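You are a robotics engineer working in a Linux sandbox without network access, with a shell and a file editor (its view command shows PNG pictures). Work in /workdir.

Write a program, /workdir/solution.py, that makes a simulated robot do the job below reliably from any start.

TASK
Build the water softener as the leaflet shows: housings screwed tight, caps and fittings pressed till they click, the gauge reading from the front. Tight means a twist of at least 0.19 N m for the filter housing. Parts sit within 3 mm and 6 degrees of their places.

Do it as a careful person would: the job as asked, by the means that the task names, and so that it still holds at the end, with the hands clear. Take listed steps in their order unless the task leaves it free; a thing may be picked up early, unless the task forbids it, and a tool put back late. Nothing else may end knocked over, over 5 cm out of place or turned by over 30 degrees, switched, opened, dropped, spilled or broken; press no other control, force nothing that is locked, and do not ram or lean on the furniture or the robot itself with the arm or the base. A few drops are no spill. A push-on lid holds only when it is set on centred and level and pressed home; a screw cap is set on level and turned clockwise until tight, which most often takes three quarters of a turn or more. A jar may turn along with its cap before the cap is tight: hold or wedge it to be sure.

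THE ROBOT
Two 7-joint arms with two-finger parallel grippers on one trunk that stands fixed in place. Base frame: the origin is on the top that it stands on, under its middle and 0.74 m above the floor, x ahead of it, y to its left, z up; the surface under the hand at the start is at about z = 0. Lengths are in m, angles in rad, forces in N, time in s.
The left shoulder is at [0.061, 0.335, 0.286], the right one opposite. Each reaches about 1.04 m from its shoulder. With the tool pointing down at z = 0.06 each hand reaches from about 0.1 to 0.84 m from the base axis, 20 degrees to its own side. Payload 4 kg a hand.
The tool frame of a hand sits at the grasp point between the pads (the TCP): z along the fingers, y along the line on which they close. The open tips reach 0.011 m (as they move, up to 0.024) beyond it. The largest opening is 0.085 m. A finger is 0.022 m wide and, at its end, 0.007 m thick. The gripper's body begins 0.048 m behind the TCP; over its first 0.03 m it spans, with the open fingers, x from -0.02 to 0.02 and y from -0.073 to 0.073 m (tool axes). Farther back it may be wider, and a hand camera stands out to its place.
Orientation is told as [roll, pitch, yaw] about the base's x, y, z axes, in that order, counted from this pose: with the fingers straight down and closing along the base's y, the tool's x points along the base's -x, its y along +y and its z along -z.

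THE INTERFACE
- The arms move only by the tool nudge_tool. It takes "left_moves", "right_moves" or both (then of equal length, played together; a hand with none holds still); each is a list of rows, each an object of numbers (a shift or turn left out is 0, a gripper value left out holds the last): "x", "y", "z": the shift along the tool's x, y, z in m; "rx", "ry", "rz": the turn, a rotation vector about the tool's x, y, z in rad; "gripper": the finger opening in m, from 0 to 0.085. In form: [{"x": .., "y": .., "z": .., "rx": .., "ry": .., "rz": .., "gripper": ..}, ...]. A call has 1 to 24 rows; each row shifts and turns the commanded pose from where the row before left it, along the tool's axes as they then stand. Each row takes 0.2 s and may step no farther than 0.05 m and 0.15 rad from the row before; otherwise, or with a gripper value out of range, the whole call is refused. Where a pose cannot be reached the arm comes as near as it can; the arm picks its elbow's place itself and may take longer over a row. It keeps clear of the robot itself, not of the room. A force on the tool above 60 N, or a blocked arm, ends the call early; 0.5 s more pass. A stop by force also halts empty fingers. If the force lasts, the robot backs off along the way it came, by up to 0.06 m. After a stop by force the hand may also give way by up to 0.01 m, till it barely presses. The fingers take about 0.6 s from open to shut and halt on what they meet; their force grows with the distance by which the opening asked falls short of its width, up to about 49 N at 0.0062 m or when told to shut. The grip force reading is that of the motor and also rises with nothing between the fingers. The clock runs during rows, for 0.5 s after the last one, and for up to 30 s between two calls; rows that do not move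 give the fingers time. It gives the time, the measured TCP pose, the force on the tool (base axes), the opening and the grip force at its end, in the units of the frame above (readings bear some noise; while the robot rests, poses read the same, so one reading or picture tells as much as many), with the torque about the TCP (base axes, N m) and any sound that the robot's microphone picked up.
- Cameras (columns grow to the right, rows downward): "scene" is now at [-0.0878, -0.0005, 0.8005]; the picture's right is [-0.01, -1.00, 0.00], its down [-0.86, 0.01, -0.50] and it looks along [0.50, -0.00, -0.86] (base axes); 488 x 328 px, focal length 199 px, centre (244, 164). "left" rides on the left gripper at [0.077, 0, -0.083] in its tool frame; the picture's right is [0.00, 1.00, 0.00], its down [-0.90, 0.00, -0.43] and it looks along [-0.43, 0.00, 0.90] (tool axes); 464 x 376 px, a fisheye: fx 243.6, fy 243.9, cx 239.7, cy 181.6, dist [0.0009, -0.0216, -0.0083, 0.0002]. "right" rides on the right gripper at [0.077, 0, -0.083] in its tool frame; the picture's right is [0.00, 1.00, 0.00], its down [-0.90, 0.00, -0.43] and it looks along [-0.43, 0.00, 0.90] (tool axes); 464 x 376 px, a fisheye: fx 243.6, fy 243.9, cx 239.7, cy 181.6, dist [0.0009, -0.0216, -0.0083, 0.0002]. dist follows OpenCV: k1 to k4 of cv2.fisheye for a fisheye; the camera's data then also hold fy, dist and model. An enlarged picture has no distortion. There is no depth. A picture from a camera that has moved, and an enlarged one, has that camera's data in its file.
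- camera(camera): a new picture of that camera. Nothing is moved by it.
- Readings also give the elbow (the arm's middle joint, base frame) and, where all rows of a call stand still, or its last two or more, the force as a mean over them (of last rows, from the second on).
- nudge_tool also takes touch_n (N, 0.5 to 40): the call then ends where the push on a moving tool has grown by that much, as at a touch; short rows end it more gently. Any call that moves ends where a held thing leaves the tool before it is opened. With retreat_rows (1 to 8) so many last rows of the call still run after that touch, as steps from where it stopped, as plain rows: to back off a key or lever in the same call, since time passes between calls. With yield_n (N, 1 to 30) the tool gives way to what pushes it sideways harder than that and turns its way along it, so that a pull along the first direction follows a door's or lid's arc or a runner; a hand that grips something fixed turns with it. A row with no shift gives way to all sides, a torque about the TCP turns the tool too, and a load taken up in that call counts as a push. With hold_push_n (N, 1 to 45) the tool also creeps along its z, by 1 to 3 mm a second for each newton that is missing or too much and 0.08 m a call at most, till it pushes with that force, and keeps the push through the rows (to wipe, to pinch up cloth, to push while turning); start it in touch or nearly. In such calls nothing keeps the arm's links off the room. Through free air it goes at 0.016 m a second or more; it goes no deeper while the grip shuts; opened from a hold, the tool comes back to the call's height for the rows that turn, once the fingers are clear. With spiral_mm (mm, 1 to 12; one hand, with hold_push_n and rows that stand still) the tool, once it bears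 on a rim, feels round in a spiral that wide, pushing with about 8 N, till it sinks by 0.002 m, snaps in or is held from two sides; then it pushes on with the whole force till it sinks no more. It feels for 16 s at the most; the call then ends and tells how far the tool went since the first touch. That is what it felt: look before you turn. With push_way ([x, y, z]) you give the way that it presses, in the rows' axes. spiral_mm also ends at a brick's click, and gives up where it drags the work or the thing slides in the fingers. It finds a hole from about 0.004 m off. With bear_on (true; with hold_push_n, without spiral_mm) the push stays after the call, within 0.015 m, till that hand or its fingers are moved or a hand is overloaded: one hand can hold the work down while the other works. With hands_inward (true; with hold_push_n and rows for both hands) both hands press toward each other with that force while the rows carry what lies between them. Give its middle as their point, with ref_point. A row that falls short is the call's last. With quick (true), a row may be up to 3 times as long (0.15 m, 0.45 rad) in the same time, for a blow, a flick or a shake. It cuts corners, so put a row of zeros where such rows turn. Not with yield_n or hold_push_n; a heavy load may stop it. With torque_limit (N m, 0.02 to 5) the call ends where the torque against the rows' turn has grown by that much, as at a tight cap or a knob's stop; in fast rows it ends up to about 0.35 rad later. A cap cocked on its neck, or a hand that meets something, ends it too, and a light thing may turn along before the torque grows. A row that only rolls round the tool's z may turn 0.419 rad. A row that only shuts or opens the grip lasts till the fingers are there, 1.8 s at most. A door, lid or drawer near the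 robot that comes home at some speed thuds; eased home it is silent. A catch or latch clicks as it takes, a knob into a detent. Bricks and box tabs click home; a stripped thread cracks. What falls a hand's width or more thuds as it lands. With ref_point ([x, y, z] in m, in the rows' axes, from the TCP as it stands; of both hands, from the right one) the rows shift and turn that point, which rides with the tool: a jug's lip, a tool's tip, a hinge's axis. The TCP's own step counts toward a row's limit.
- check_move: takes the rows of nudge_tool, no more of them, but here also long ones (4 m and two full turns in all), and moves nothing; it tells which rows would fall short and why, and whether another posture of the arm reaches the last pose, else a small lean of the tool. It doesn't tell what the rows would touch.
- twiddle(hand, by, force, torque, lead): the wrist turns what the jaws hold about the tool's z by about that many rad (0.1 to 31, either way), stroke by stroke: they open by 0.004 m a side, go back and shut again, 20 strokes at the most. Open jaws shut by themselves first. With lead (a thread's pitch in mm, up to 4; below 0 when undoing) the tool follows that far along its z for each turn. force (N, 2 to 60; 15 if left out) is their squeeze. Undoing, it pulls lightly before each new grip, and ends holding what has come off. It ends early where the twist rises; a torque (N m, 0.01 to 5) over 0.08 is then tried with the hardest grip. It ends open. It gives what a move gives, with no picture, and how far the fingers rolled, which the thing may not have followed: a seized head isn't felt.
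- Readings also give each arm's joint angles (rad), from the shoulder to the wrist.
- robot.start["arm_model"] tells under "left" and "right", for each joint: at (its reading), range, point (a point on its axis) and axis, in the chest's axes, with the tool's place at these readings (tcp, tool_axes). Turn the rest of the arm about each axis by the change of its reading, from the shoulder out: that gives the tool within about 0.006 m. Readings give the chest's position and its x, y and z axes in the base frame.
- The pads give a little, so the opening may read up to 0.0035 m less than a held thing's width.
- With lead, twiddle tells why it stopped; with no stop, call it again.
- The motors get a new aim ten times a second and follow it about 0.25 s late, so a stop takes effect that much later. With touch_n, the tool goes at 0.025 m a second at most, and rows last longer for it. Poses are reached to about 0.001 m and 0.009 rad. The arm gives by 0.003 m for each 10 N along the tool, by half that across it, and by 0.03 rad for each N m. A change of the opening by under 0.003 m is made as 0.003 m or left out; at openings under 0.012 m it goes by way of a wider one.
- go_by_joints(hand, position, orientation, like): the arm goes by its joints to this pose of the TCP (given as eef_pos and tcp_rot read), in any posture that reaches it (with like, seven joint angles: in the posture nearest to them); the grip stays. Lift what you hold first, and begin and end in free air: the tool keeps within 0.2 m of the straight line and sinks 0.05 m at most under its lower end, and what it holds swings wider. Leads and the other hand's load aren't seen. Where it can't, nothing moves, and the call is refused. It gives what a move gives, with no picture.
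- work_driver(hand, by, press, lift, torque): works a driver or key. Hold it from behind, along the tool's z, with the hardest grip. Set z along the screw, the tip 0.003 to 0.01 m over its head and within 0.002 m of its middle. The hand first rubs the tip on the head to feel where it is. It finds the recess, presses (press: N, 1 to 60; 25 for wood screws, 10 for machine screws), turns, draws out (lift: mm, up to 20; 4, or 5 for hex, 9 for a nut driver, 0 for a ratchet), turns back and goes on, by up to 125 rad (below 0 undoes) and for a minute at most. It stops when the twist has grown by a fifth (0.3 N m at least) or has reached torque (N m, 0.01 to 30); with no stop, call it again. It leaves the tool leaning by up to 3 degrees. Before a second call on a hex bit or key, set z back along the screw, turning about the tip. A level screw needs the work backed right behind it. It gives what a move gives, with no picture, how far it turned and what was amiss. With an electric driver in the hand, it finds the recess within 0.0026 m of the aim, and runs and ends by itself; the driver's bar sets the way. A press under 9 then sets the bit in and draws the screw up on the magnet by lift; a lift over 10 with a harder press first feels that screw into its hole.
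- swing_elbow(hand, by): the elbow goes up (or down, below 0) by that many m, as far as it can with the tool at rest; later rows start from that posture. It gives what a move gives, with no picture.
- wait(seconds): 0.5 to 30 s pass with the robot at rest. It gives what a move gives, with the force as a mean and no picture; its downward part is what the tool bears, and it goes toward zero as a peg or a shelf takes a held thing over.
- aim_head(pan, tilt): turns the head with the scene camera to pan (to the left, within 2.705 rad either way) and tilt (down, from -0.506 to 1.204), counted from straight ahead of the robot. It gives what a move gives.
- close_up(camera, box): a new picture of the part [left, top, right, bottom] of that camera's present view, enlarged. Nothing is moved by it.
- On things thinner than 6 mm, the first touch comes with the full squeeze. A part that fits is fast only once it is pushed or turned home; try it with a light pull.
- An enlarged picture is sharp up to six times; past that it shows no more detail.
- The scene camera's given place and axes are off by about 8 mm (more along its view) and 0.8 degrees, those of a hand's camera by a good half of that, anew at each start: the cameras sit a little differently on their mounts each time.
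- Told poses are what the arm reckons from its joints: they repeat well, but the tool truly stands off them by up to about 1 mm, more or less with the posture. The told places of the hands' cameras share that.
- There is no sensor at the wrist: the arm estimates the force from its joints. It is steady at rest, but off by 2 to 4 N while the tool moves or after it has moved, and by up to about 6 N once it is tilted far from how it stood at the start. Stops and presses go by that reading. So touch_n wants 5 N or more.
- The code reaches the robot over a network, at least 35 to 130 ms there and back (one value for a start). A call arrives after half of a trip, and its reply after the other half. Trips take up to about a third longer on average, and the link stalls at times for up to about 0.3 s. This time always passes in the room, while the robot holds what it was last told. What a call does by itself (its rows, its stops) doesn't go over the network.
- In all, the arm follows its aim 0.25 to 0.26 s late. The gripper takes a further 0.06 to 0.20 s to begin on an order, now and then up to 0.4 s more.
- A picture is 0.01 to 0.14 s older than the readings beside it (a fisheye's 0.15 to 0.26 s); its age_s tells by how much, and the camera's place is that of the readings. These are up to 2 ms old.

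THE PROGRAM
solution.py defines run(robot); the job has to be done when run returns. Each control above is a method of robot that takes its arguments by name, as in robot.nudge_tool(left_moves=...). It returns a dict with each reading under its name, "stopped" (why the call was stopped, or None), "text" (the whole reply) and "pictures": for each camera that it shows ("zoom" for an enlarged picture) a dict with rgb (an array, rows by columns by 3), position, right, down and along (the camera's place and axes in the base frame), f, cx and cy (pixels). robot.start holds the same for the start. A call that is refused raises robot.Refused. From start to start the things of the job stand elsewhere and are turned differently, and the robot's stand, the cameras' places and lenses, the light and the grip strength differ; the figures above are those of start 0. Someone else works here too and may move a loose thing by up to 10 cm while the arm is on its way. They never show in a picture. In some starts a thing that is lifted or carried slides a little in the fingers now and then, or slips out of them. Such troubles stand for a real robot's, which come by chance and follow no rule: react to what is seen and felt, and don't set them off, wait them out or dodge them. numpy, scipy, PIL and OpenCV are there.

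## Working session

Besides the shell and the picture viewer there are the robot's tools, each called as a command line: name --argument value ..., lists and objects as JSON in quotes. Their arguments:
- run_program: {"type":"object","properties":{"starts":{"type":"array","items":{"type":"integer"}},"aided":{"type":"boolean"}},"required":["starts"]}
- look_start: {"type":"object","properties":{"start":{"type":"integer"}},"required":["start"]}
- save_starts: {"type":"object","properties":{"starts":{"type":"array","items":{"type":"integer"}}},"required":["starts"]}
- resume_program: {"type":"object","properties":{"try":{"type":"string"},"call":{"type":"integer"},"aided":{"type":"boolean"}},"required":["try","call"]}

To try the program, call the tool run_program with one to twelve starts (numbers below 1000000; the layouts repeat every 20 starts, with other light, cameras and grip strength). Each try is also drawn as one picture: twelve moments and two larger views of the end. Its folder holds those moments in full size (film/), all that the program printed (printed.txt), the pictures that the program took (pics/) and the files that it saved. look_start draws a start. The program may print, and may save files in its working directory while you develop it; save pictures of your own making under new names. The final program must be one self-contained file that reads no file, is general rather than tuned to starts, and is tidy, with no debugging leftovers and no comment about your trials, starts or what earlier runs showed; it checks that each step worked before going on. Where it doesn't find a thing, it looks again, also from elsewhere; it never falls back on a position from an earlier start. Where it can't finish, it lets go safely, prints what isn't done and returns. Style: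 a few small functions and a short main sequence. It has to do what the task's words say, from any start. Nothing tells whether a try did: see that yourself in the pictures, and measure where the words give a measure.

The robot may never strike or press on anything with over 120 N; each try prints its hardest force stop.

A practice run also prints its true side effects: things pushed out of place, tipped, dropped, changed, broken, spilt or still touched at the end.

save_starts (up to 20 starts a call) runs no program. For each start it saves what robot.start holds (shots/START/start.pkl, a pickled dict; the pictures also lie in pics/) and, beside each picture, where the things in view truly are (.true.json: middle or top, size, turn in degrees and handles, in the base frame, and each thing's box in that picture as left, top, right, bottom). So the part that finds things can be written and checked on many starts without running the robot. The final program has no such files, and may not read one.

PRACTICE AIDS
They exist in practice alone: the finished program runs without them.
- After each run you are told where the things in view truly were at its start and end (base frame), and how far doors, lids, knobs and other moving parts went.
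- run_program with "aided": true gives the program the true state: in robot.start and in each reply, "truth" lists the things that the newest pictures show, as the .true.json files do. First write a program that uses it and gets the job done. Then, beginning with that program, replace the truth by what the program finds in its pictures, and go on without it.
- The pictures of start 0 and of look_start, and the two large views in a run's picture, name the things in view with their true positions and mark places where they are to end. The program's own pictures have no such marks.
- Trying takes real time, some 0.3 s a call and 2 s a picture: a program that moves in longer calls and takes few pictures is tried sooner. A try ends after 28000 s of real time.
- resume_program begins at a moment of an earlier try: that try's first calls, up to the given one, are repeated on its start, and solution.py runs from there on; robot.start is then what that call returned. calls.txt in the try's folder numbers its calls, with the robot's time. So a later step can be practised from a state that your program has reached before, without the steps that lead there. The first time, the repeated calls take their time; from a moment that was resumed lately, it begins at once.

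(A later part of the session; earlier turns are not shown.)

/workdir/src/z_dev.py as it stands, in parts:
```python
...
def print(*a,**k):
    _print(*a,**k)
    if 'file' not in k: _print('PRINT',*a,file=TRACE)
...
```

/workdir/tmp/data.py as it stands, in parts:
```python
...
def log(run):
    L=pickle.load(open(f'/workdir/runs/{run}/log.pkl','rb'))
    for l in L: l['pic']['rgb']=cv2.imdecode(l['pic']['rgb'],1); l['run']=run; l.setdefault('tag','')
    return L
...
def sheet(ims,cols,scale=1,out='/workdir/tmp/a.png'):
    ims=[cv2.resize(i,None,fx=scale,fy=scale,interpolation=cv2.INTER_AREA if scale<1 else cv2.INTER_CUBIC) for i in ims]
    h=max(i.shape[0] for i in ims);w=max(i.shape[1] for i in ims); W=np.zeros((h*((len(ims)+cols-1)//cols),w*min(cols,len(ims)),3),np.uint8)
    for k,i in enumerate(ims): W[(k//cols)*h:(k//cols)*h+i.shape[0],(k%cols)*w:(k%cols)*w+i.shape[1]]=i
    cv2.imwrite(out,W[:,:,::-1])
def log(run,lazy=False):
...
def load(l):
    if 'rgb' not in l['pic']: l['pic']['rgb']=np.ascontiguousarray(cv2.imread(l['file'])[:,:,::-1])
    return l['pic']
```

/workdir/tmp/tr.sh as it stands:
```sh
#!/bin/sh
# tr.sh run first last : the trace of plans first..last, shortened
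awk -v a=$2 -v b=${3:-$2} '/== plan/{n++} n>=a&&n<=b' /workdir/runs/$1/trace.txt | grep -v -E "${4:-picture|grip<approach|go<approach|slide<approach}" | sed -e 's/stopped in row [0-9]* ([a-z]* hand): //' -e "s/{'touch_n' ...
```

```bash
cd /workdir && tmp/tr.sh 022_start3 8 9 | cut -c1-260 | head -70
```

```text
== plan cartridge cap left final cost 0.6 width 0.024 lean 0.0 0.0 [0.3672 0.1112 0.121 ] cpu 39
 examine cartridge cap 1 0.88 [0.5939 0.3437 0.011 ] tilt 0 | err -0.1 0.7 0.0 true tilt 0
 examine cartridge cap 2 0.87 [0.5938 0.3436 0.011 ] tilt 0 | err -0.2 0.6 0.0 true tilt 0
495 612.7 L grip<pick [0.5938,0.3434,0.0323] [0.002,0.0,1.305] F [-2.0,-0.5,1.2] w 0.024 47.5 {'stops so far': '2,the hardest at 60 N'}
 hold cartridge cap [0.5938 0.3436 0.011 ] tilt 0 | err 0.8 -0.4 -0.0 true tilt 0
498 614.9 L slide<rise<pick [0.5936,0.3435,0.0618] [0.002,0.0,1.305] F [-1.3,0.5,0.5] w 0.024 47.4 {'stops so far': '2,the hardest at 60 N'}
499 615.9 L slide<travel<insert [0.5938,0.3432,0.1428] [0.002,0.0,1.305] F [-1.5,0.0,-0.6] w 0.024 47.3 {'stops so far': '2,the hardest at 60 N'}
500 618.4 L swing<travel<insert [0.3666,0.1113,0.1859] [0.0,0.002,0.307] F [-1.6,0.0,0.3] w 0.024 47.6 {'stops so far': '2,the hardest at 60 N'}
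 fit_base 0.59 off 4.1 mm 0.0 [0.4446 0.1578] 47.6 | true [0.444,0.158] 48.0
503 621.6 L swing<travel<go<tour [0.4629,0.1057,0.2995] [0.002,-0.002,0.262] F [-2.0,0.6,0.2] w 0.024 47.6 {'stops so far': '2,the hardest at 60 N'}
506 624.2 L swing<travel<go<tour [0.4346,0.2118,0.2995] [0.0,-0.002,0.262] F [-0.5,-0.9,0.3] w 0.024 46.8 {'stops so far': '2,the hardest at 60 N'}
509 633.5 L swing<travel<go<tour [0.4624,0.2118,0.2997] [-0.002,0.002,2.878] F [-1.8,-0.3,0.7] w 0.024 47.4 {'stops so far': '2,the hardest at 60 N'}
512 636.4 L swing<travel<go<tour [0.4342,0.1056,0.2993] [0.0,0.002,2.878] F [-1.0,1.1,0.7] w 0.024 47.4 {'stops so far': '2,the hardest at 60 N'}
515 646.0 L swing<travel<insert [0.3637,0.1113,0.1855] [0.002,-0.004,0.307] F [-1.1,0.0,1.7] w 0.024 47.9 {'stops so far': '2,the hardest at 60 N'}
 seat 0.37 shift [-3.4 -0.7 0. ] [0.4483 0.1592] 47.7 | true [0.444,0.158] 48.0
 hold cartridge cap [0.364 0.1114 0.1643] tilt 0 | err -0.0 0.4 0.3 true tilt 0
520 649.6 L slide<insert [0.3659,0.1109,0.1689] [0.004,0.006,0.307] F [-2.1,0.0,0.5] w 0.024 47.6 {'stops so far': '2,the hardest at 60 N'}
521 651.8 L slide<lower<insert [0.3669,0.111,0.1562] [0.004,0.006,0.307] F [-0.4,0.3,1.7] w 0.024 47.1 STOP touch {'stops so far': '2,the hardest at 60 N'}
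522 660.8 L push<insert {'hold_push_n': 12,'spiral_mm': 4} [0.3628,0.1115,0.1494] [-0.007,0.002,0.307] F [-1.2,-0.1,2.4] w 0.024 46.8 STOP it sank and bears again,or is held from two sides {'the left 
523 662.6 L push<insert {'hold_push_n': 2} [0.3629,0.1115,0.1494] [-0.007,0.002,0.307] F [-1.1,-0.1,1.9] w 0.024 47.5 {'stops so far': '2,the hardest at 60 N'}
524 663.6 L grip<release<let_go<press_home [0.3629,0.1115,0.1493] [-0.007,0.002,0.307] F [-1.1,-0.2,1.4] w 0.0376 0.1 {'stops so far': '2,the hardest at 60 N'}
525 664.5 L slide<rise<let_go<press_home [0.3624,0.1114,0.1799] [-0.007,0.0,0.307] F [-1.6,0.4,-0.4] w 0.0376 0.1 {'stops so far': '2,the hardest at 60 N'}
 examine cartridge cap 1 0.84 [0.3626 0.1109 0.128 ] tilt 0 | err -0.4 0.9 0.0 true tilt 0
528 667.3 L swing<travel<go<outlook [0.3166,0.1981,0.2599] [-0.002,-0.002,0.525] F [-0.7,-0.3,0.4] w 0.0376 0.0 {'stops so far': '2,the hardest at 60 N'}
 examine cartridge cap 1 0.82 [0.363 0.1108 0.128 ] tilt 0 | err -0.0 0.8 0.0 true tilt 0
531 670.6 L swing<travel<go<outlook [0.3669,0.1114,0.2597] [0.002,-0.002,0.523] F [-1.8,0.2,1.0] w 0.0376 0.0 {'stops so far': '2,the hardest at 60 N'}
 examine cartridge cap 1 0.82 [0.3631 0.111 0.128 ] tilt 0 | err 0.1 1.0 0.0 true tilt 0
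PRINT cartridge cap: it is not on its seat
534 672.8 L grip<recover [0.3667,0.1125,0.2596] [0.002,-0.002,0.523] F [-2.0,-0.6,0.8] w 0.0495 0.0 {'stops so far': '2,the hardest at 60 N'}
535 673.5 L slide<rise<recover [0.3667,0.1124,0.2596] [0.002,-0.002,0.523] F [-2.2,-0.6,0.9] w 0.0495 0.1 {'stops so far': '2,the hardest at 60 N'}
536 675.6 L swing<travel<go<outlook [0.3176,0.1975,0.2601] [0.002,-0.002,0.523] F [-0.5,-0.3,1.4] w 0.0495 0.0 {'stops so far': '2,the hardest at 60 N'}
539 679.4 L swing<travel<go<outlook [0.4027,0.0923,0.2596] [0.002,-0.002,0.523] F [-0.9,-0.9,0.6] w 0.0495 0.0 {'stops so far': '2,the hardest at 60 N'}
 examine cartridge cap 1 0.01 NONE [0.4205 0.107 0.041 ] tilt 0 | err 57.5 -3.0 -87.0 true tilt 0
542 681.8 L swing<travel<go<outlook [0.4171,0.0246,0.2602] [0.004,-0.002,0.523] F [-1.2,-0.5,0.4] w 0.0495 0.0 {'stops so far': '2,the hardest at 60 N'}
545 685.6 L swing<travel<go<outlook [0.3692,0.1531,0.2594] [0.002,-0.002,0.523] F [-2.1,0.2,0.8] w 0.0495 0.0 {'stops so far': '2,the hardest at 60 N'}
 examine cartridge cap 1 0.03 NONE [0.3505 0.1725 0.041 ] tilt 0 | err -12.5 62.5 -87.0 true tilt 0
555 689.1 L swing<travel<go<outlook [0.3785,0.2127,0.26] [0.0,0.0,0.525] F [-1.7,-0.3,0.8] w 0.0495 0.1 {'stops so far': '2,the hardest at 60 N'}
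 examine cartridge cap 1 0.20 NONE [0.4405 0.1055 0.046 ] tilt 90 | err 77.5 -4.5 -82.0 true tilt 0
558 691.7 L swing<travel<go<outlook [0.2897,0.2564,0.26] [0.0,-0.003,0.526] F [-1.6,-0.3,-0.9] w 0.0495 0.0 {'stops so far': '2,the hardest at 60 N'}
561 695.3 L swing<travel<go<outlook [0.3646,0.1564,0.2599] [0.002,-0.002,0.525] F [-0.8,-0.7,-0.2] w 0.0495 0.0 {'stops so far': '2,the hardest at 60 N'}
 examine cartridge cap 1 0.69 [0.3983 0.0448 0.041 ] tilt 0 | err 35.3 -65.2 -87.0 true tilt 0
566 700.4 L swing<travel<go<outlook [0.46,0.2565,0.2607] [0.002,-0.002,0.523] F [-1.2,-0.7,0.2] w 0.0495 0.1 {'stops so far': '2,the hardest at 60 N'}
569 704.2 L swing<travel<go<outlook [0.4599,0.0871,0.2599] [0.002,-0.002,0.523] F [-2.5,0.0,0.2] w 0.0495 0.1 {'stops so far': '2,the hardest at 60 N'}
572 707.7 L swing<travel<go<outlook [0.27,-0.0027,0.2607] [0.0,-0.002,0.523] F [-0.2,-0.6,-0.4] w 0.0495 0.1 {'stops so far': '2,the hardest at 60 N'}
575 710.5 L swing<travel<go<outlook [0.169,-0.1002,0.2601] [0.005,-0.004,-0.005] F [0.7,-0.5,-0.8] w 0.0495 0.1 {'stops so far': '2,the hardest at 60 N'}
578 714.0 L swing<travel<go<outlook [0.2402,0.1408,0.2602] [0.002,-0.002,-0.002] F [-0.9,-1.3,0.3] w 0.0495 0.0 {'stops so far': '2,the hardest at 60 N'}
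581 720.3 L swing<travel<go<outlook [0.6799,0.272,0.26] [0.005,0.0,2.093] F [-2.0,0.1,-0.2] w 0.0495 0.1 {'stops so far': '2,the hardest at 60 N'}
 examine cartridge cap 1 0.06 NONE [0.585 0.2315 0.016 ] tilt 90 | err -63.0 -166.5 5.0 true tilt 0
584 723.1 L swing<travel<go<outlook [0.6087,0.1858,0.2607] [0.005,-0.003,1.832] F [-0.8,0.8,0.3] w 0.0495 0.1 {'stops so far': '2,the hardest at 60 N'}
585 724.3 L swing<travel<go<outlook [0.538,0.0992,0.2601] [-0.001,-0.002,1.569] F [-0.9,0.2,-0.3] w 0.0495 0.1 {'stops so far': '2,the hardest at 60 N'}
 examine cartridge cap 1 0.20 NONE [0.456 0.0935 0.046 ] tilt 90 | err 93.0 -16.5 -82.0 true tilt 0
588 727.0 L swing<travel<go<outlook [0.5097,0.2406,0.2605] [-0.002,0.004,1.571] F [-1.5,-0.2,1.2] w 0.0495 0.1 {'stops so far': '2,the hardest at 60 N'}
591 730.3 L swing<travel<go<outlook [0.4106,0.0936,0.26] [-0.002,0.0,1.571] F [-1.1,-0.2,0.1] w 0.0495 0.0 {'stops so far': '2,the hardest at 60 N'}
 examine cartridge cap 1 0.09 NONE [0.3325 0.0665 0.046 ] tilt 90 | err -30.5 -43.5 -82.0 true tilt 0
594 734.0 L swing<travel<go<outlook [0.2396,0.0034,0.2601] [0.0,-0.001,0.526] F [-0.6,-0.4,0.0] w 0.0495 0.0 {'stops so far': '2,the hardest at 60 N'}
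597 737.7 L swing<travel<go<outlook [0.1833,0.1171,0.2603] [0.0,-0.001,0.527] F [0.0,-1.2,-0.2] w 0.0495 0.0 {'stops so far': '2,the hardest at 60 N'}
600 741.6 L swing<travel<go<outlook [0.4802,0.1696,0.2602] [-0.002,-0.001,1.575] F [-2.7,-0.7,-0.3] w 0.0495 0.1 {'stops so far': '2,the hardest at 60 N'}
603 746.1 L swing<travel<go<outlook [0.27,-0.1701,0.26] [-0.002,-0.004,1.572] F [-1.0,0.4,-0.4] w 0.0495 0.1 {'stops so far': '2,the hardest at 60 N'}
606 749.7 L swing<travel<go<outlook [0.1232,-0.0164,0.2604] [0.0,-0.002,1.049] F [-1.6,-0.9,0.6] w 0.0495 0.0 {'stops so far': '2,the hardest at 60 N'}
609 752.6 L swing<travel<go<outlook [0.2008,-0.0004,0.2601] [-0.002,-0.002,1.571] F [-1.8,-0.7,0.4] w 0.0495 0.1 {'stops so far': '2,the hardest at 60 N'}
612 756.7 L swing<travel<go<outlook [0.5569,0.1537,0.2599] [0.003,-0.003,2.094] F [-3.2,-0.8,0.6] w 0.0495 0.0 {'stops so far': '2,the hardest at 60 N'}
615 759.8 L swing<travel<go<outlook [0.4967,0.2865,0.2601] [0.0,0.003,2.618] F [-1.4,-0.8,0.2] w 0.0495 0.1 {'stops so far': '2,the hardest at 60 N'}
618 763.0 L swing<travel<go<outlook [0.4528,0.1712,0.2603] [0.0,0.002,2.616] F [-1.4,0.6,0.1] w 0.0495 0.2 {'stops so far': '2,the hardest at 60 N'}
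 examine cartridge cap 1 0.03 NONE [0.29 0.0655 0.016 ] tilt 90 | err -73.0 -44.5 -112.0 true tilt 0
 examine cartridge cap 1 0.02 NONE [0.283 0.062 0.011] tilt 0 | err -80.0 -48.0 -117.0 true tilt 0
 examine cartridge cap 1 0.01 NONE [0.2365 0.0585 0.011 ] tilt 0 | err -126.5 -51.5 -117.0 true tilt 0
625 770.8 L swing<travel<go<outlook [0.3406,-0.1406,0.2601] [0.0,0.0,3.141] F [-1.5,-0.1,0.2] w 0.0495 0.0 {'stops so far': '2,the hardest at 60 N'}
628 774.0 L swing<travel<go<outlook [0.4281,0.0434,0.26] [0.003,0.0,3.142] F [-1.0,-2.1,1.5] w 0.0495 0.0 {'stops so far': '2,the hardest at 60 N'}
 examine cartridge cap 1 0.01 NONE [0.331 0.2385 0.016 ] tilt 90 | err -32.0 128.5 -112.0 true tilt 0
633 778.7 L swing<travel<go<outlook [0.2699,-0.1406,0.2603] [0.002,0.0,3.14] F [-1.2,0.3,0.3] w 0.0495 0.0 {'stops so far': '2,the hardest at 60 N'}
```

```bash
cd /workdir && sed -n '466,481p' runs/022_start3/trace.txt | cut -c1-420; echo; grep -n "60 N" runs/022_start4/trace.txt | head -3 | cut -c1-400;  grep -n "STOP" runs/022_start4/trace.txt | grep -v "STOP.*touch" | cut -c1-330
```

```text
    seat 0.41 shift [-4.4 -1.1  0. ] [0.4486 0.1588] 47.6 | true [0.444, 0.158] 48.0
475   picture 158 look<look_at_load<aim_load<insert left [188, 181, 278, 272]
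    hold cartridge cap [0.3627 0.1115 0.1643] tilt 0 | err -0.3 -0.5 -0.7 true tilt 0
476 568.9 L slide<insert  [0.3676, 0.1111, 0.1685] [-0.011, -0.007, 0.311] F [-1.5, 0.1, 0.1] w 0.024 43.5  {'stops so far': '2, the hardest at 60 N'}
477 571.1 L slide<lower<insert {'touch_n': 8} [0.3677, 0.1112, 0.156] [-0.011, -0.007, 0.311] F [-2.3, -1.1, 2.5] w 0.024 43.4 STOP stopped in row 8 (left hand): touch {'stops so far': '2, the hardest at 60 N'}
478 588.3 L push<insert {'hold_push_n': 12, 'spiral_mm': 4} [0.3683, 0.1146, 0.1538] [-0.019, 0.0, 0.309] F [-2.7, -3.9, 8.7] w 0.024 43.9  {'the left tool went since the first touch': '[0.0003, 0.0036, -0.0021]', 'stops so far': '2, the hardest at 60 N'}
479 590.0 L push<insert {'hold_push_n': 2} [0.3682, 0.1169, 0.1554] [-0.012, 0.0, 0.311] F [-2.6, -2.0, 3.1] w 0.024 43.6  {'stops so far': '2, the hardest at 60 N'}
PRINT cartridge cap: it did not go on to its seat
480 591.0 L slide<rise<recover  [0.3683, 0.1177, 0.1816] [-0.009, -0.002, 0.311] F [-2.3, -1.6, -0.7] w 0.024 43.3  {'stops so far': '2, the hardest at 60 N'}
481 594.0 L swing<travel<go<recover {'off': 0.02} [0.5945, 0.3452, 0.1617] [-0.005, -0.005, 1.311] F [-1.0, -0.3, -0.3] w 0.024 43.7  {'stops so far': '2, the hardest at 60 N'}
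482 595.1 L slide<travel<go<recover  [0.595, 0.3452, 0.0629] [-0.005, -0.005, 1.311] F [-1.0, 0.2, 1.3] w 0.024 43.8  {'stops so far': '2, the hardest at 60 N'}
483 598.7 L slide<lower<recover {'touch_n': 8} [0.5953, 0.345, 0.0346] [-0.004, -0.005, 1.311] F [-1.6, -0.8, 0.8] w 0.024 43.4 STOP stopped in row 15 (left hand): touch {'stops so far': '2, the hardest at 60 N'}
484 599.9 L grip<release<recover  [0.5953, 0.345, 0.0345] [-0.004, -0.005, 1.311] F [-1.7, -0.9, 0.8] w 0.0376 0.1  {'stops so far': '2, the hardest at 60 N'}
485 600.9 L grip<recover  [0.5953, 0.345, 0.0345] [-0.004, -0.005, 1.311] F [-1.6, -0.6, 0.7] w 0.0495 0.1  {'stops so far': '2, the hardest at 60 N'}
486 602.8 L slide<rise<recover  [0.5946, 0.3463, 0.0939] [-0.004, -0.005, 1.311] F [-1.2, -0.8, 0.7] w 0.0495 0.0  {'stops so far': '2, the hardest at 60 N'}
== plan cartridge cap left final cost 0.6 width 0.024 lean 0.0 0.0 [0.3672 0.1112 0.121 ] cpu 39

136:134 202.2 R push<insert {'hold_push_n': 12, 'spiral_mm': 4} [0.3355, -0.165, 0.0696] [-0.001, 0.001, 2.427] F [0.9, -0.9, -0.6] w 0.0318 22.7 STOP stopped in row 10 (right hand): the force on the tool passed its limit at 60 N (the readings are from after the stop) {'the right tool went since the first touch': '[0.0, 0.0, -0.0378]', 'stops so far': '1, the hardest at 60 N'}
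137:135 203.6 R push<insert {'hold_push_n': 2} [0.3355, -0.1651, 0.0696] [-0.001, 0.001, 2.427] F [0.3, 0.2, -0.1] w 0.0318 22.8 STOP stopped in row 4 (right hand): the force on the tool passed its limit at 60 N (the readings are from after the stop) {'stops so far': '2, the hardest at 60 N'}
138:136 204.6 R grip<release<let_go  [0.3355, -0.1651, 0.0695] [-0.001, 0.001, 2.427] F [0.3, 0.0, 0.0] w 0.0459 0.0  {'stops so far': '2, the hardest at 60 N'}
137:135 203.6 R push<insert {'hold_push_n': 2} [0.3355, -0.1651, 0.0696] [-0.001, 0.001, 2.427] F [0.3, 0.2, -0.1] w 0.0318 22.8 STOP stopped in row 4 (right hand): the force on the tool passed its limit at 60 N (the readings are from after the stop) {'stops so far': '2, the hardest at 60 N'}
376:366 625.8 R screw_home {'by': 6.3, 'force': 30, 'torque': 0.45, 'lead': 3} [0.4002, -0.2233, 0.1356] [0.005, -0.011, 2.704] F [0.9, -0.6, 1.3] w 0.071 0.1 STOP the twist at the wrist rose to the torque asked for {'stops so far': '2, the hardest at 60 N', 'fingers rolled': '6.109', 'strokes': '5'}
418:406 769.3 R screw_home {'by': 6.3, 'force': 30, 'torque': 0.45, 'lead': 3} [0.3314, -0.1622, 0.1356] [0.0, -0.011, 2.974] F [-0.9, -0.6, -1.2] w 0.0707 0.0 STOP the twist at the wrist rose to the torque asked for {'stops so far': '2, the hardest at 60 N', 'fingers rolled': '5.725', 'strokes': '5'}
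458:444 901.2 R screw_home {'by': 6.3, 'force': 30, 'torque': 0.45, 'lead': 3} [0.2654, -0.099, 0.135] [0.007, -0.009, 2.379] F [0.8, -1.0, 0.6] w 0.0718 0.0 STOP the twist at the wrist rose to the torque asked for {'stops so far': '2, the hardest at 60 N', 'fingers rolled': '5.707', 'strokes': '5'}
```

```bash
cd /workdir && grep -n -E "== plan|PRINT|seat |proud" runs/022_start6/trace.txt | cut -c1-170; tmp/tr.sh 022_start6 5 5 | cut -c1-260 | tail -22
```

```text
76:== plan sealing ring left final cost 4.9 width 0.032 lean 0.45 0.45 [0.29   0.1077 0.046 ] cpu 23
94:    seat 0.47 shift [ 0.5  1.1 -0.2] [0.2274 0.0358] -113.5 | true [0.228, 0.036] -114.0
103:== plan sealing ring left final cost 6.3 width 0.032 lean 0.6 0.6 [0.2531 0.0246 0.046 ] cpu 23
124:    seat 0.54 shift [-0.2 -0.4  0.1] [0.2278 0.036 ] -113.5 | true [0.228, 0.036] -114.0
133:== plan sealing ring left final cost 6.7 width 0.032 lean 0.3 0.3 [ 0.2176 -0.0577  0.046 ] cpu 23
155:    seat 0.56 shift [ 0.4  0.5 -0.1] [0.2284 0.0359] -113.5 | true [0.228, 0.036] -114.0
164:== plan sediment cartridge left final cost 1.2 width 0.035 lean 0.0 0.0 [0.29   0.1072 0.055 ] cpu 24
183:    seat 0.57 shift [ 0.4 -0.2 -0. ] [0.2287 0.0363] -113.5 | true [0.228, 0.036] -114.0
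192:== plan resin cartridge left final cost 1.9 width 0.035 lean 0.0 0.0 [0.2544 0.0251 0.055 ] cpu 25
211:    seat 0.41 shift [-0.4  0.1 -0. ] [0.2283 0.0362] -113.5 | true [0.228, 0.036] -114.0
218:PRINT resin cartridge: it did not go on to its seat
227:== plan resin cartridge left final cost 1.1 width 0.035 lean 0.0 0.0 [0.254 0.025 0.055] cpu 26
246:    seat 0.53 shift [ 0.1  0.4 -0. ] [0.2285 0.0358] -113.5 | true [0.228, 0.036] -114.0
255:== plan carbon cartridge left final cost 2.2 width 0.035 lean 0.0 0.0 [ 0.2182 -0.0579  0.055 ] cpu 27
276:    seat 0.49 shift [0.2 0.6 0. ] [0.2278 0.0357] -113.5 | true [0.228, 0.036] -114.0
285:== plan cartridge cap left final cost 2.7 width 0.024 lean 0.3 0.3 [0.2894 0.107  0.121 ] cpu 29
304:    seat 0.44 shift [ 0.1 -0.4 -0. ] [0.2281 0.0361] -113.5 | true [0.228, 0.036] -114.0
315:== plan cartridge cap left final cost 3.2 width 0.024 lean 0.3 0.3 [0.2538 0.0249 0.121 ] cpu 29
335:    seat 0.52 shift [-0.2  0.3  0.1] [0.2278 0.0358] -113.5 | true [0.228, 0.036] -114.0
346:== plan cartridge cap left final cost 3.6 width 0.024 lean 0.3 0.3 [ 0.2176 -0.0579  0.121 ] cpu 30
367:    seat 0.51 shift [ 0.2  0.1 -0.1] [0.2281 0.0357] -113.5 | true [0.228, 0.036] -114.0
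380:== plan filter housing right aside cost 29.3 width 0.058 lean 0.6 0.6 [0.25   0.2168 0.033 ] cpu 32
386:PRINT filter housing: it is no longer where it was
394:== plan filter housing right final cost 2.3 width 0.058 lean 0.0 0.0 [0.2897 0.107  0.035 ] cpu 32
411:    seat 0.65 shift [-0.   0.8 -0. ] [0.2286 0.0363] -113.5 | true [0.228, 0.036] -114.0
431:    proud 0.0
434:== plan filter housing right final cost 1.6 width 0.058 lean 0.0 0.0 [0.2543 0.0251 0.035 ] cpu 33
453:    seat 0.44 shift [-0.9 -0.7 -0. ] [0.2292 0.0373] -113.5 | true [0.228, 0.036] -114.0
471:    proud -0.1
474:== plan filter housing right final cost 2.5 width 0.058 lean 0.0 0.0 [ 0.2189 -0.0564  0.035 ] cpu 34
493:    seat 0.49 shift [-0.2 -0.2  0. ] [0.2293 0.0376] -113.5 | true [0.229, 0.036] -114.0
513:    proud 0.1
516:== plan inlet nipple right aside cost 25.9 width 0.043 lean 0.45 0.45 [ 0.3022 -0.3172  0.0125] cpu 39
539:== plan inlet nipple right aside cost 12.9 width 0.017 lean 0.6 0.97 [0.3464 0.4154 0.004 ] cpu 41
562:== plan inlet nipple left final cost 7.8 width 0.017 lean 0.0 0.0 [0.2358 0.1602 0.034 ] cpu 42
586:    seat 0.67 shift [-0.6 -1.  -0. ] [0.2295 0.0364] -113.5 | true [0.229, 0.036] -114.0
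601:    proud 0.3
604:== plan outlet nipple right aside cost 13.0 width 0.017 lean 0.6 0.97 [0.3464 0.4154 0.004 ] cpu 45
614:PRINT outlet nipple: the hand did not get round it
617:== plan outlet nipple left aside cost 29.2 width 0.017 lean 0.75 0.82 [ 0.4074 -0.3249  0.004 ] cpu 47
628:PRINT outlet nipple: the hand did not get round it
631:== plan outlet nipple right aside cost 37.7 width 0.017 lean 0.6 0.97 [0.3464 0.4154 0.004 ] cpu 49
637:PRINT outlet nipple: the arm did not get there
640:== plan outlet nipple right aside cost 37.6 width 0.017 lean 0.6 0.97 [0.3464 0.4154 0.004 ] cpu 51
650:PRINT outlet nipple: the hand did not get round it
653:== plan outlet nipple left aside cost 53.2 width 0.017 lean 0.75 0.82 [ 0.4074 -0.3249  0.004 ] cpu 53
658:PRINT outlet nipple: the arm did not get there
661:== plan outlet nipple left aside cost 51.5 width 0.017 lean 0.75 0.82 [0.3464 0.4154 0.004 ] cpu 55
671:PRINT outlet nipple: the hand did not get round it
674:== plan outlet nipple right aside cost 61.6 width 0.017 lean 0.6 0.97 [0.3464 0.4154 0.004 ] cpu 57
680:PRINT outlet nipple: the arm did not get there
683:== plan outlet nipple right aside cost 61.5 width 0.017 lean 0.6 0.97 [0.3464 0.4154 0.004 ] cpu 59
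693:PRINT outlet nipple: the hand did not get round it
696:== plan outlet nipple left aside cost 77.2 width 0.017 lean 0.75 0.82 [ 0.4074 -0.3249  0.004 ] cpu 62
701:PRINT outlet nipple: the arm did not get there
704:== plan outlet nipple left aside cost 75.6 width 0.017 lean 0.75 0.82 [0.3464 0.4154 0.004 ] cpu 63
714:PRINT outlet nipple: the hand did not get round it
717:PRINT Stopped, as the outlet nipple could not be fitted. Not done: outlet nipple, blending knob, pressure gauge.
197 265.2 L grip<pick [0.3459,0.3395,0.0624] [-0.002,0.004,-1.311] F [1.4,-0.6,-0.1] w 0.0336 29.4 
 hold resin cartridge [0.3461 0.3385 0.0365] tilt 0 | err 0.1 -1.5 -4.5 true tilt 0
200 267.5 L slide<rise<pick [0.3462,0.3394,0.0922] [-0.002,0.004,-1.311] F [1.1,1.4,-1.8] w 0.0336 29.1 
201 269.1 L slide<travel<insert [0.3461,0.3389,0.2124] [0.0,0.004,-1.311] F [0.9,-0.8,-2.3] w 0.0336 29.2 
202 272.4 L swing<travel<insert [0.255,0.025,0.2123] [-0.002,0.003,-3.032] F [1.8,1.2,-0.5] w 0.0336 28.9 
203 273.2 L slide<travel<insert [0.2558,0.0256,0.178] [-0.002,0.001,-3.03] F [1.1,0.6,-1.2] w 0.0336 28.8 
 fit_base 0.48 off 1.4 mm 0.0 [0.2297 0.0353] -113.5 | true [0.228,0.036] -114.0
 seat 0.41 shift [-0.4 0.1 -0. ] [0.2283 0.0362] -113.5 | true [0.228,0.036] -114.0
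 hold resin cartridge [0.2545 0.0257 0.1523] tilt 0 | err -1.5 -0.3 23.3 true tilt 1
210 278.4 L slide<insert [0.2539,0.0245,0.16] [0.0,0.007,-3.03] F [0.0,0.0,-0.9] w 0.0336 28.2 
211 281.3 L slide<lower<insert [0.2546,0.024,0.1406] [0.0,0.011,-3.03] F [1.1,0.9,0.2] w 0.0336 27.8 STOP touch 
212 298.5 L push<insert {'hold_push_n': 12,'spiral_mm': 4} [0.2511,0.0268,0.1404] [0.051,0.014,-3.061] F [2.7,-5.2,7.4] w 0.0336 28.2 {'the left tool went since the first touch': '[-0.003,0.0028,-0.00
213 300.3 L push<insert {'hold_push_n': 2} [0.251,0.0271,0.1405] [0.054,0.019,-3.06] F [4.0,-6.1,2.2] w 0.0336 28.2 
PRINT resin cartridge: it did not go on to its seat
214 301.5 L slide<rise<recover [0.2504,0.0298,0.1894] [0.044,0.016,-3.062] F [0.7,0.5,-1.8] w 0.0336 28.2 
215 302.4 L slide<travel<go<recover [0.25,0.0297,0.2148] [0.044,0.016,-3.062] F [2.4,0.9,-2.2] w 0.0336 28.1 
216 305.2 L swing<travel<go<recover [0.3456,0.2671,0.2164] [0.001,0.005,-1.572] F [1.3,-0.2,-1.6] w 0.0336 28.0 
217 306.7 L slide<travel<go<recover [0.3461,0.2665,0.0957] [0.002,0.005,-1.574] F [1.7,0.5,-0.3] w 0.0336 28.5 
218 308.4 L slide<lower<recover [0.3462,0.2667,0.0897] [0.004,0.005,-1.574] F [0.1,0.1,-0.3] w 0.0336 28.2 STOP touch 
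219 309.4 L grip<release<recover [0.3461,0.2667,0.0897] [0.004,0.005,-1.574] F [0.2,0.0,-0.9] w 0.0476 0.1 
220 310.4 L grip<recover [0.3462,0.2667,0.0896] [-0.005,0.005,-1.574] F [0.5,0.1,-0.2] w 0.0596 0.1 
221 311.8 L slide<rise<recover [0.3463,0.2667,0.1501] [-0.002,0.005,-1.574] F [1.8,1.3,-0.8] w 0.0596 0.1 
```

```bash
cd /workdir/tmp && cat > v1.py <<'E'
from data import *
ims=[]
for r in ('022_start3','022_start4','022_start6'):
    L=[l for l in log(r,True) if 'seat' in l]
    ims+=[load(L[i])['rgb'] for i in ((0,3,5,6) if r[-1]=='3' else (1,6,8,9) if r[-1]=='4' else (2,4,8,11))]
sheet(ims,4,0.62)
E
python v1.py
```

```text
(no output)
```

View /workdir/tmp/a.png

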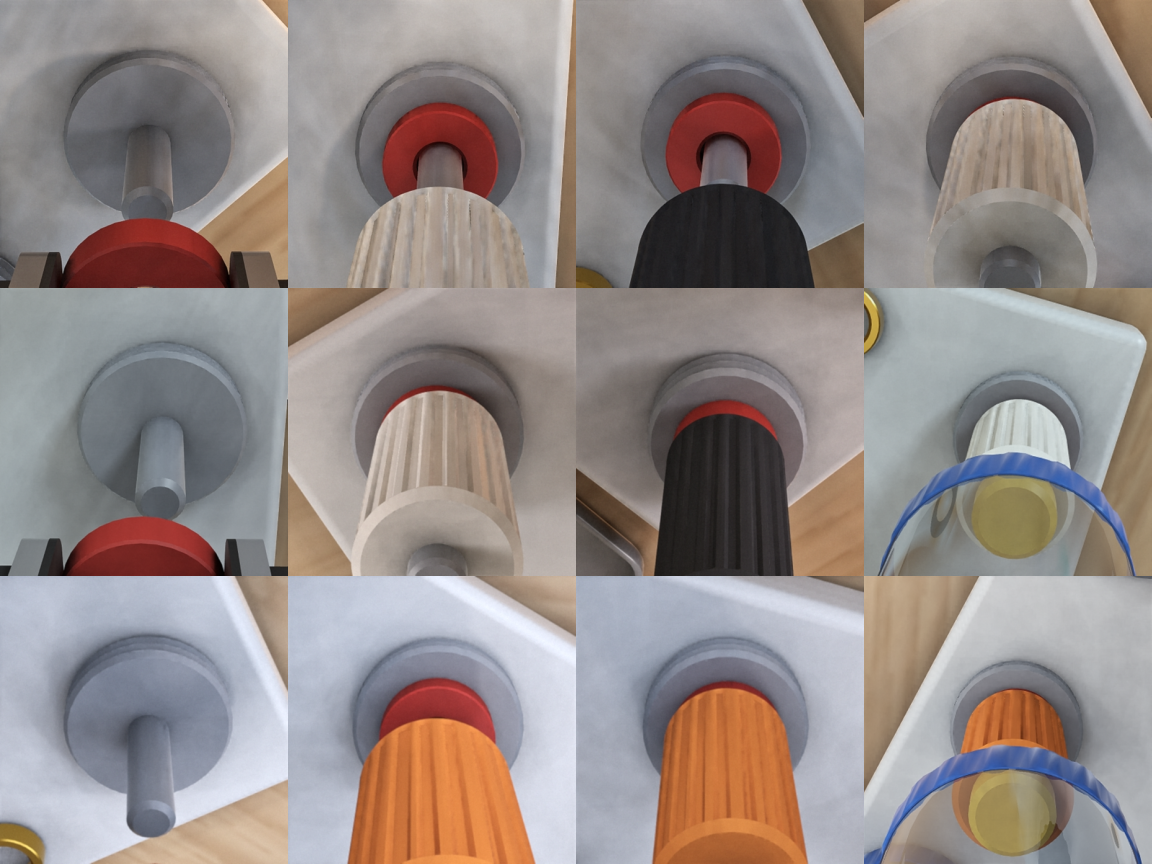

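```bash
cd /workdir && sed -n '604,662p' runs/022_start6/trace.txt | grep -v "  picture" | sed -e 's/stopped in row [0-9]* ([a-z]* hand): //' -e "s/{'touch_n': 8} //" -e 's/, /,/g' -e 's/  */ /g'| cut -c1-330; sed -n '376,392p' runs/022_start6/trace.txt | cut -c1-200; grep -n "examine filter" runs/022_start6/trace.txt | head -5;  sed -n '604,615p' runs/022_start6/trace.txt | grep picture
```

```text
== plan outlet nipple right aside cost 13.0 width 0.017 lean 0.6 0.97 [0.3464 0.4154 0.004 ] cpu 45
583 1073.5 L swing<travel<make_room<go {'off': 0.09} [-0.1827,0.1898,0.2996] [0.0,0.0,-1.047] F [2.0,0.0,-0.1] w 0.0 37.2 
584 1076.2 R swing<travel<go<approach {'off': 0.02} [0.1891,-0.2643,0.1018] [0.002,-0.597,-1.937] F [0.9,0.9,-0.3] w 0.0304 0.0 
585 1077.0 R grip<approach<pick [0.189,-0.2645,0.1017] [0.002,-0.595,-1.939] F [0.6,0.4,-0.6] w 0.0304 0.0 
 examine outlet nipple 1 0.56 [ 0.1855 -0.2694 0.0125] tilt 90 | err 0.5 0.6 0.5 true tilt 90
588 1081.0 R slide<approach<pick [0.187,-0.2642,0.0571] [0.002,-0.6,-1.946] F [0.2,0.1,-1.5] w 0.0304 0.0 
 examine outlet nipple 2 0.52 [ 0.1857 -0.2695 0.0125] tilt 90 | err 0.7 0.5 0.5 true tilt 90
591 1084.5 R slide<approach<pick [0.1868,-0.2633,0.0375] [-0.002,-0.601,-1.946] F [1.6,0.2,1.8] w 0.0304 0.3 STOP touch 
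PRINT outlet nipple: the hand did not get round it
592 1085.6 R grip<recover [0.1867,-0.2634,0.0375] [0.0,-0.601,-1.946] F [1.1,-0.9,-0.2] w 0.0424 0.0 
593 1087.0 R slide<rise<recover [0.1864,-0.2637,0.0982] [0.0,-0.597,-1.946] F [1.5,0.5,-2.1] w 0.0424 0.0 
== plan outlet nipple left aside cost 29.2 width 0.017 lean 0.75 0.82 [ 0.4074 -0.3249 0.004 ] cpu 47
594 1093.9 R swing<travel<make_room<go {'off': 0.02} [0.303,-0.4704,0.3002] [-0.005,0.003,-2.094] F [0.0,0.5,-2.5] w 0.0424 0.0 
595 1099.4 L swing<travel<go<approach {'off': 0.05} [0.0032,-0.0361,0.2003] [-0.077,0.628,-0.15] F [1.4,1.2,0.2] w 0.0 37.0 
596 1102.9 L swing<travel<go<approach {'off': 0.04} [0.1892,-0.2614,0.1007] [0.002,0.75,1.199] F [2.3,2.0,0.2] w 0.0 37.2 
597 1104.5 L grip<approach<pick [0.189,-0.2613,0.1007] [0.002,0.749,1.198] F [2.2,2.0,0.1] w 0.0308 0.0 
 examine outlet nipple 1 0.67 [ 0.1844 -0.2712 0.0125] tilt 90 | err -0.6 -1.2 0.5 true tilt 90
600 1108.5 L slide<approach<pick [0.1873,-0.2632,0.0566] [0.002,0.749,1.198] F [2.9,0.2,1.0] w 0.0308 0.1 
 examine outlet nipple 2 0.68 [ 0.1843 -0.2712 0.0125] tilt 90 | err -0.7 -1.2 0.5 true tilt 90
603 1112.1 L slide<approach<pick [0.1875,-0.264,0.0365] [0.002,0.754,1.187] F [1.3,2.3,0.8] w 0.0308 0.2 STOP touch 
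PRINT outlet nipple: the hand did not get round it
604 1113.1 L grip<recover [0.1874,-0.264,0.0364] [0.002,0.754,1.187] F [1.4,1.7,-0.5] w 0.0428 0.1 
605 1114.5 L slide<rise<recover [0.1872,-0.2639,0.0961] [0.002,0.752,1.187] F [3.2,0.2,-0.6] w 0.0428 0.0 
== plan outlet nipple right aside cost 37.7 width 0.017 lean 0.6 0.97 [0.3464 0.4154 0.004 ] cpu 49
 REFUSED swing<travel<make_room<go left {'position': [0.003,-0.037,0.198],'orientation': [-0.079,0.61,-0.167],'like': [1.257,0.409,0.0,1.939,-0.647,1.121,2.413]} it found no way there; nothing moved
606 1118.1 L swing<travel<make_room<go {'off': 0.04} [0.1132,-0.2395,0.1359] [-0.094,0.775,0.784] F [2.7,0.1,-0.7] w 0.0428 0.1 
607 1119.5 L swing<travel<make_room<go {'off': 0.02} [0.0526,-0.1884,0.1646] [-0.153,0.74,0.407] F [1.7,0.6,0.4] w 0.0428 0.1 
608 1121.0 L swing<travel<make_room<go {'off': 0.05} [0.0134,-0.1176,0.1836] [-0.145,0.684,0.096] F [1.2,0.1,-0.3] w 0.0428 0.0 
 REFUSED swing<travel<make_room<go left {'position': [0.003,-0.037,0.198],'orientation': [-0.079,0.61,-0.167],'like': [1.257,0.409,0.0,1.939,-0.647,1.121,2.413]} it found no way there; nothing moved
PRINT outlet nipple: the arm did not get there
609 1122.2 R grip<recover [0.3026,-0.4702,0.3] [-0.005,0.002,-2.092] F [-0.6,0.2,-2.2] w 0.0544 0.0 
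610 1123.0 R slide<rise<recover [0.3026,-0.4702,0.3] [-0.005,0.002,-2.092] F [-0.4,0.4,-2.2] w 0.0544 0.1 
== plan outlet nipple right aside cost 37.6 width 0.017 lean 0.6 0.97 [0.3464 0.4154 0.004 ] cpu 51
611 1130.7 L swing<travel<make_room<go {'off': 0.22} [-0.1826,0.1899,0.2999] [0.002,-0.002,-1.047] F [3.0,0.3,-0.6] w 0.0428 0.1 
612 1135.7 R swing<travel<go<approach {'off': 0.03} [0.1866,-0.2662,0.1022] [-0.005,-0.598,-1.942] F [0.6,0.3,-2.0] w 0.0544 0.1 
613 1136.9 R grip<approach<pick [0.1866,-0.2663,0.1021] [-0.005,-0.598,-1.942] F [0.6,0.3,-1.9] w 0.0312 0.2 
 examine outlet nipple 1 0.56 [ 0.1855 -0.2696 0.0125] tilt 90 | err 0.5 1.4 0.5 true tilt 90
616 1141.3 R slide<approach<pick [0.1868,-0.2642,0.0574] [0.004,-0.599,-1.948] F [0.8,0.4,-0.2] w 0.0312 0.2 
 examine outlet nipple 2 0.52 [ 0.1856 -0.2696 0.0125] tilt 90 | err 0.6 1.4 0.5 true tilt 90
619 1144.8 R slide<approach<pick [0.1877,-0.2644,0.0377] [0.004,-0.597,-1.948] F [1.1,0.6,0.3] w 0.0312 0.1 STOP touch 
PRINT outlet nipple: the hand did not get round it
620 1145.8 R grip<recover [0.1877,-0.2644,0.0377] [0.004,-0.597,-1.948] F [0.5,0.0,-1.5] w 0.0432 0.0 
621 1147.2 R slide<rise<recover [0.1873,-0.2644,0.097] [0.004,-0.595,-1.948] F [1.7,0.3,-1.5] w 0.0432 0.1 
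== plan outlet nipple left aside cost 53.2 width 0.017 lean 0.75 0.82 [ 0.4074 -0.3249 0.004 ] cpu 53
622 1153.8 R swing<travel<make_room<go {'off': 0.01} [0.3028,-0.4703,0.3002] [-0.002,0.002,-2.091] F [0.4,-0.7,-2.9] w 0.0432 0.1 
 REFUSED swing<travel<go<approach left {'position': [0.003,-0.036,0.201],'orientation': [-0.075,0.648,-0.147],'like': [1.231,0.42,0.0,1.942,-0.673,1.145,2.433]} it found no way there; nothing moved
623 1155.7 L swing<travel<go<approach {'off': 0.06} [-0.1635,0.1396,0.271] [0.061,0.189,-0.848] F [1.8,0.7,-0.5] w 0.0428 0.0 
 REFUSED swing<travel<go<approach left {'position': [-0.134,0.082,0.247],'orientation': [0.056,0.368,-0.622],'like': [1.812,0.19,-0.106,1.932,-0.34,1.202,2.01]} it found no way there; nothing moved
PRINT outlet nipple: the arm did not get there
624 1156.8 L grip<recover [-0.1636,0.1398,0.271] [0.059,0.187,-0.848] F [1.8,0.7,-0.5] w 0.0548 0.1 
625 1157.6 L slide<rise<recover [-0.1637,0.1398,0.271] [0.059,0.187,-0.848] F [1.8,0.7,-0.4] w 0.0548 0.1 
== plan outlet nipple left aside cost 51.5 width 0.017 lean 0.75 0.82 [0.3464 0.4154 0.004 ] cpu 55
626 1160.9 R swing<travel<make_room<go {'off': 0.13} [0.3303,-0.4022,0.2995] [-0.002,-0.002,-2.089] F [-1.8,-1.3,-1.0] w 0.0432 0.2 
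366 509.7 L grip<release<let_go<press_home  [0.2175, -0.0578, 0.1458] [-0.007, -0.306, -3.032] F [1.7, 0.8, 0.3] w 0.038 0.0  
367 510.7 L slide<rise<let_go<press_home  [0.2171, -0.0575, 0.1758] [-0.007, -0.304, -3.032] F [2.4, 1.4, -1.4] w 0.038 0.2  
369   picture 99 look<check_seated left [189, 122, 302, 236]
    examine cartridge cap 1 0.93  [ 0.2181 -0.0574  0.128 ] tilt 0 | err 1.1 0.6 0.0 true tilt 0
== plan filter housing right aside cost 29.3 width 0.058 lean 0.6 0.6 [0.25   0.2168 0.033 ] cpu 32
370 519.7 L swing<travel<make_room<go {'off': 0.01} [0.202, 0.4716, 0.3] [0.002, 0.0, -3.137] F [2.5, 0.3, -0.1] w 0.038 0.1  
371 524.8 R swing<travel<go<approach {'off': 0.03} [0.1312, -0.2301, 0.1139] [0.0, -0.602, -1.463] F [2.2, 0.2, -0.5] w 0.0852 0.1  
372 526.0 R grip<approach<pick  [0.1313, -0.2301, 0.1139] [0.0, -0.602, -1.463] F [2.2, 0.2, -0.7] w 0.072 0.2  
374   picture 100 look<approach<pick right [120, 44, 348, 272]
    examine filter housing 1 0.23 NONE [ 0.1261 -0.2245  0.033 ] tilt 90 | err -184.9 75.5 -27.0 true tilt 0
PRINT filter housing: it is no longer where it was
375 528.3 R grip<recover  [0.1313, -0.2301, 0.1139] [0.0, -0.602, -1.463] F [2.2, 0.3, -0.7] w 0.084 0.1  
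376 529.8 R slide<rise<recover  [0.1307, -0.2295, 0.1745] [0.0, -0.599, -1.463] F [1.6, -0.6, -2.3] w 0.0844 0.1  
377 531.6 R swing<travel<go<outlook {'off': 0.02} [0.1814, -0.1438, 0.2604] [-0.002, 0.0, -2.093] F [-1.1, -0.2, -2.4] w 0.0844 0.0  
379   picture 101 look<overviews<search right 
380 535.5 R swing<travel<go<outlook {'off': 0.0} [0.3569, -0.2363, 0.26] [0.002, 0.0, -2.619] F [-0.4, -0.1, -2.0] w 0.084 0.0  
382   picture 102 look<confirm<follow_hints<search right [240, 64, 394, 219]
43:    examine filter housing 1 0.74  [ 0.3218 -0.3915  0.0595] tilt 0 | err 0.8 0.5 -0.5 true tilt 0
45:    examine filter housing 1 0.81  [ 0.3121 -0.2995  0.0595] tilt 0 | err 1.1 0.5 -0.5 true tilt 0
75:    examine filter housing 1 0.47  [ 0.1346 -0.2625  0.033 ] tilt 90 | err -176.4 37.5 -27.0 true tilt 0
385:    examine filter housing 1 0.23 NONE [ 0.1261 -0.2245  0.033 ] tilt 90 | err -184.9 75.5 -27.0 true tilt 0
393:    examine filter housing 1 0.75  [ 0.4074 -0.3234  0.0595] tilt 0 | err 1.4 1.6 -0.5 true tilt 0
587   picture 139 look<approach<pick right [168, 59, 298, 190]
590   picture 140 look<approach<pick right [155, 106, 311, 262]
```

```bash
cd /workdir/tmp && cat > v1.py <<'E'
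from data import *
L=log('022_start6',True)
sheet([load(L[i])['rgb'] for i in (139,140,142,100,101)]+[load([l for l in L if 'examine' in l and l['examine'][0]=='filter housing'][2])['rgb']],3,0.75)
for l in L:
    for t in l['truth']:
        if 'tray' in t['name'] or 'leaf' in t['name']: print(t); break
    else: continue
    break
E
python v1.py
```

```text
(no output)
```

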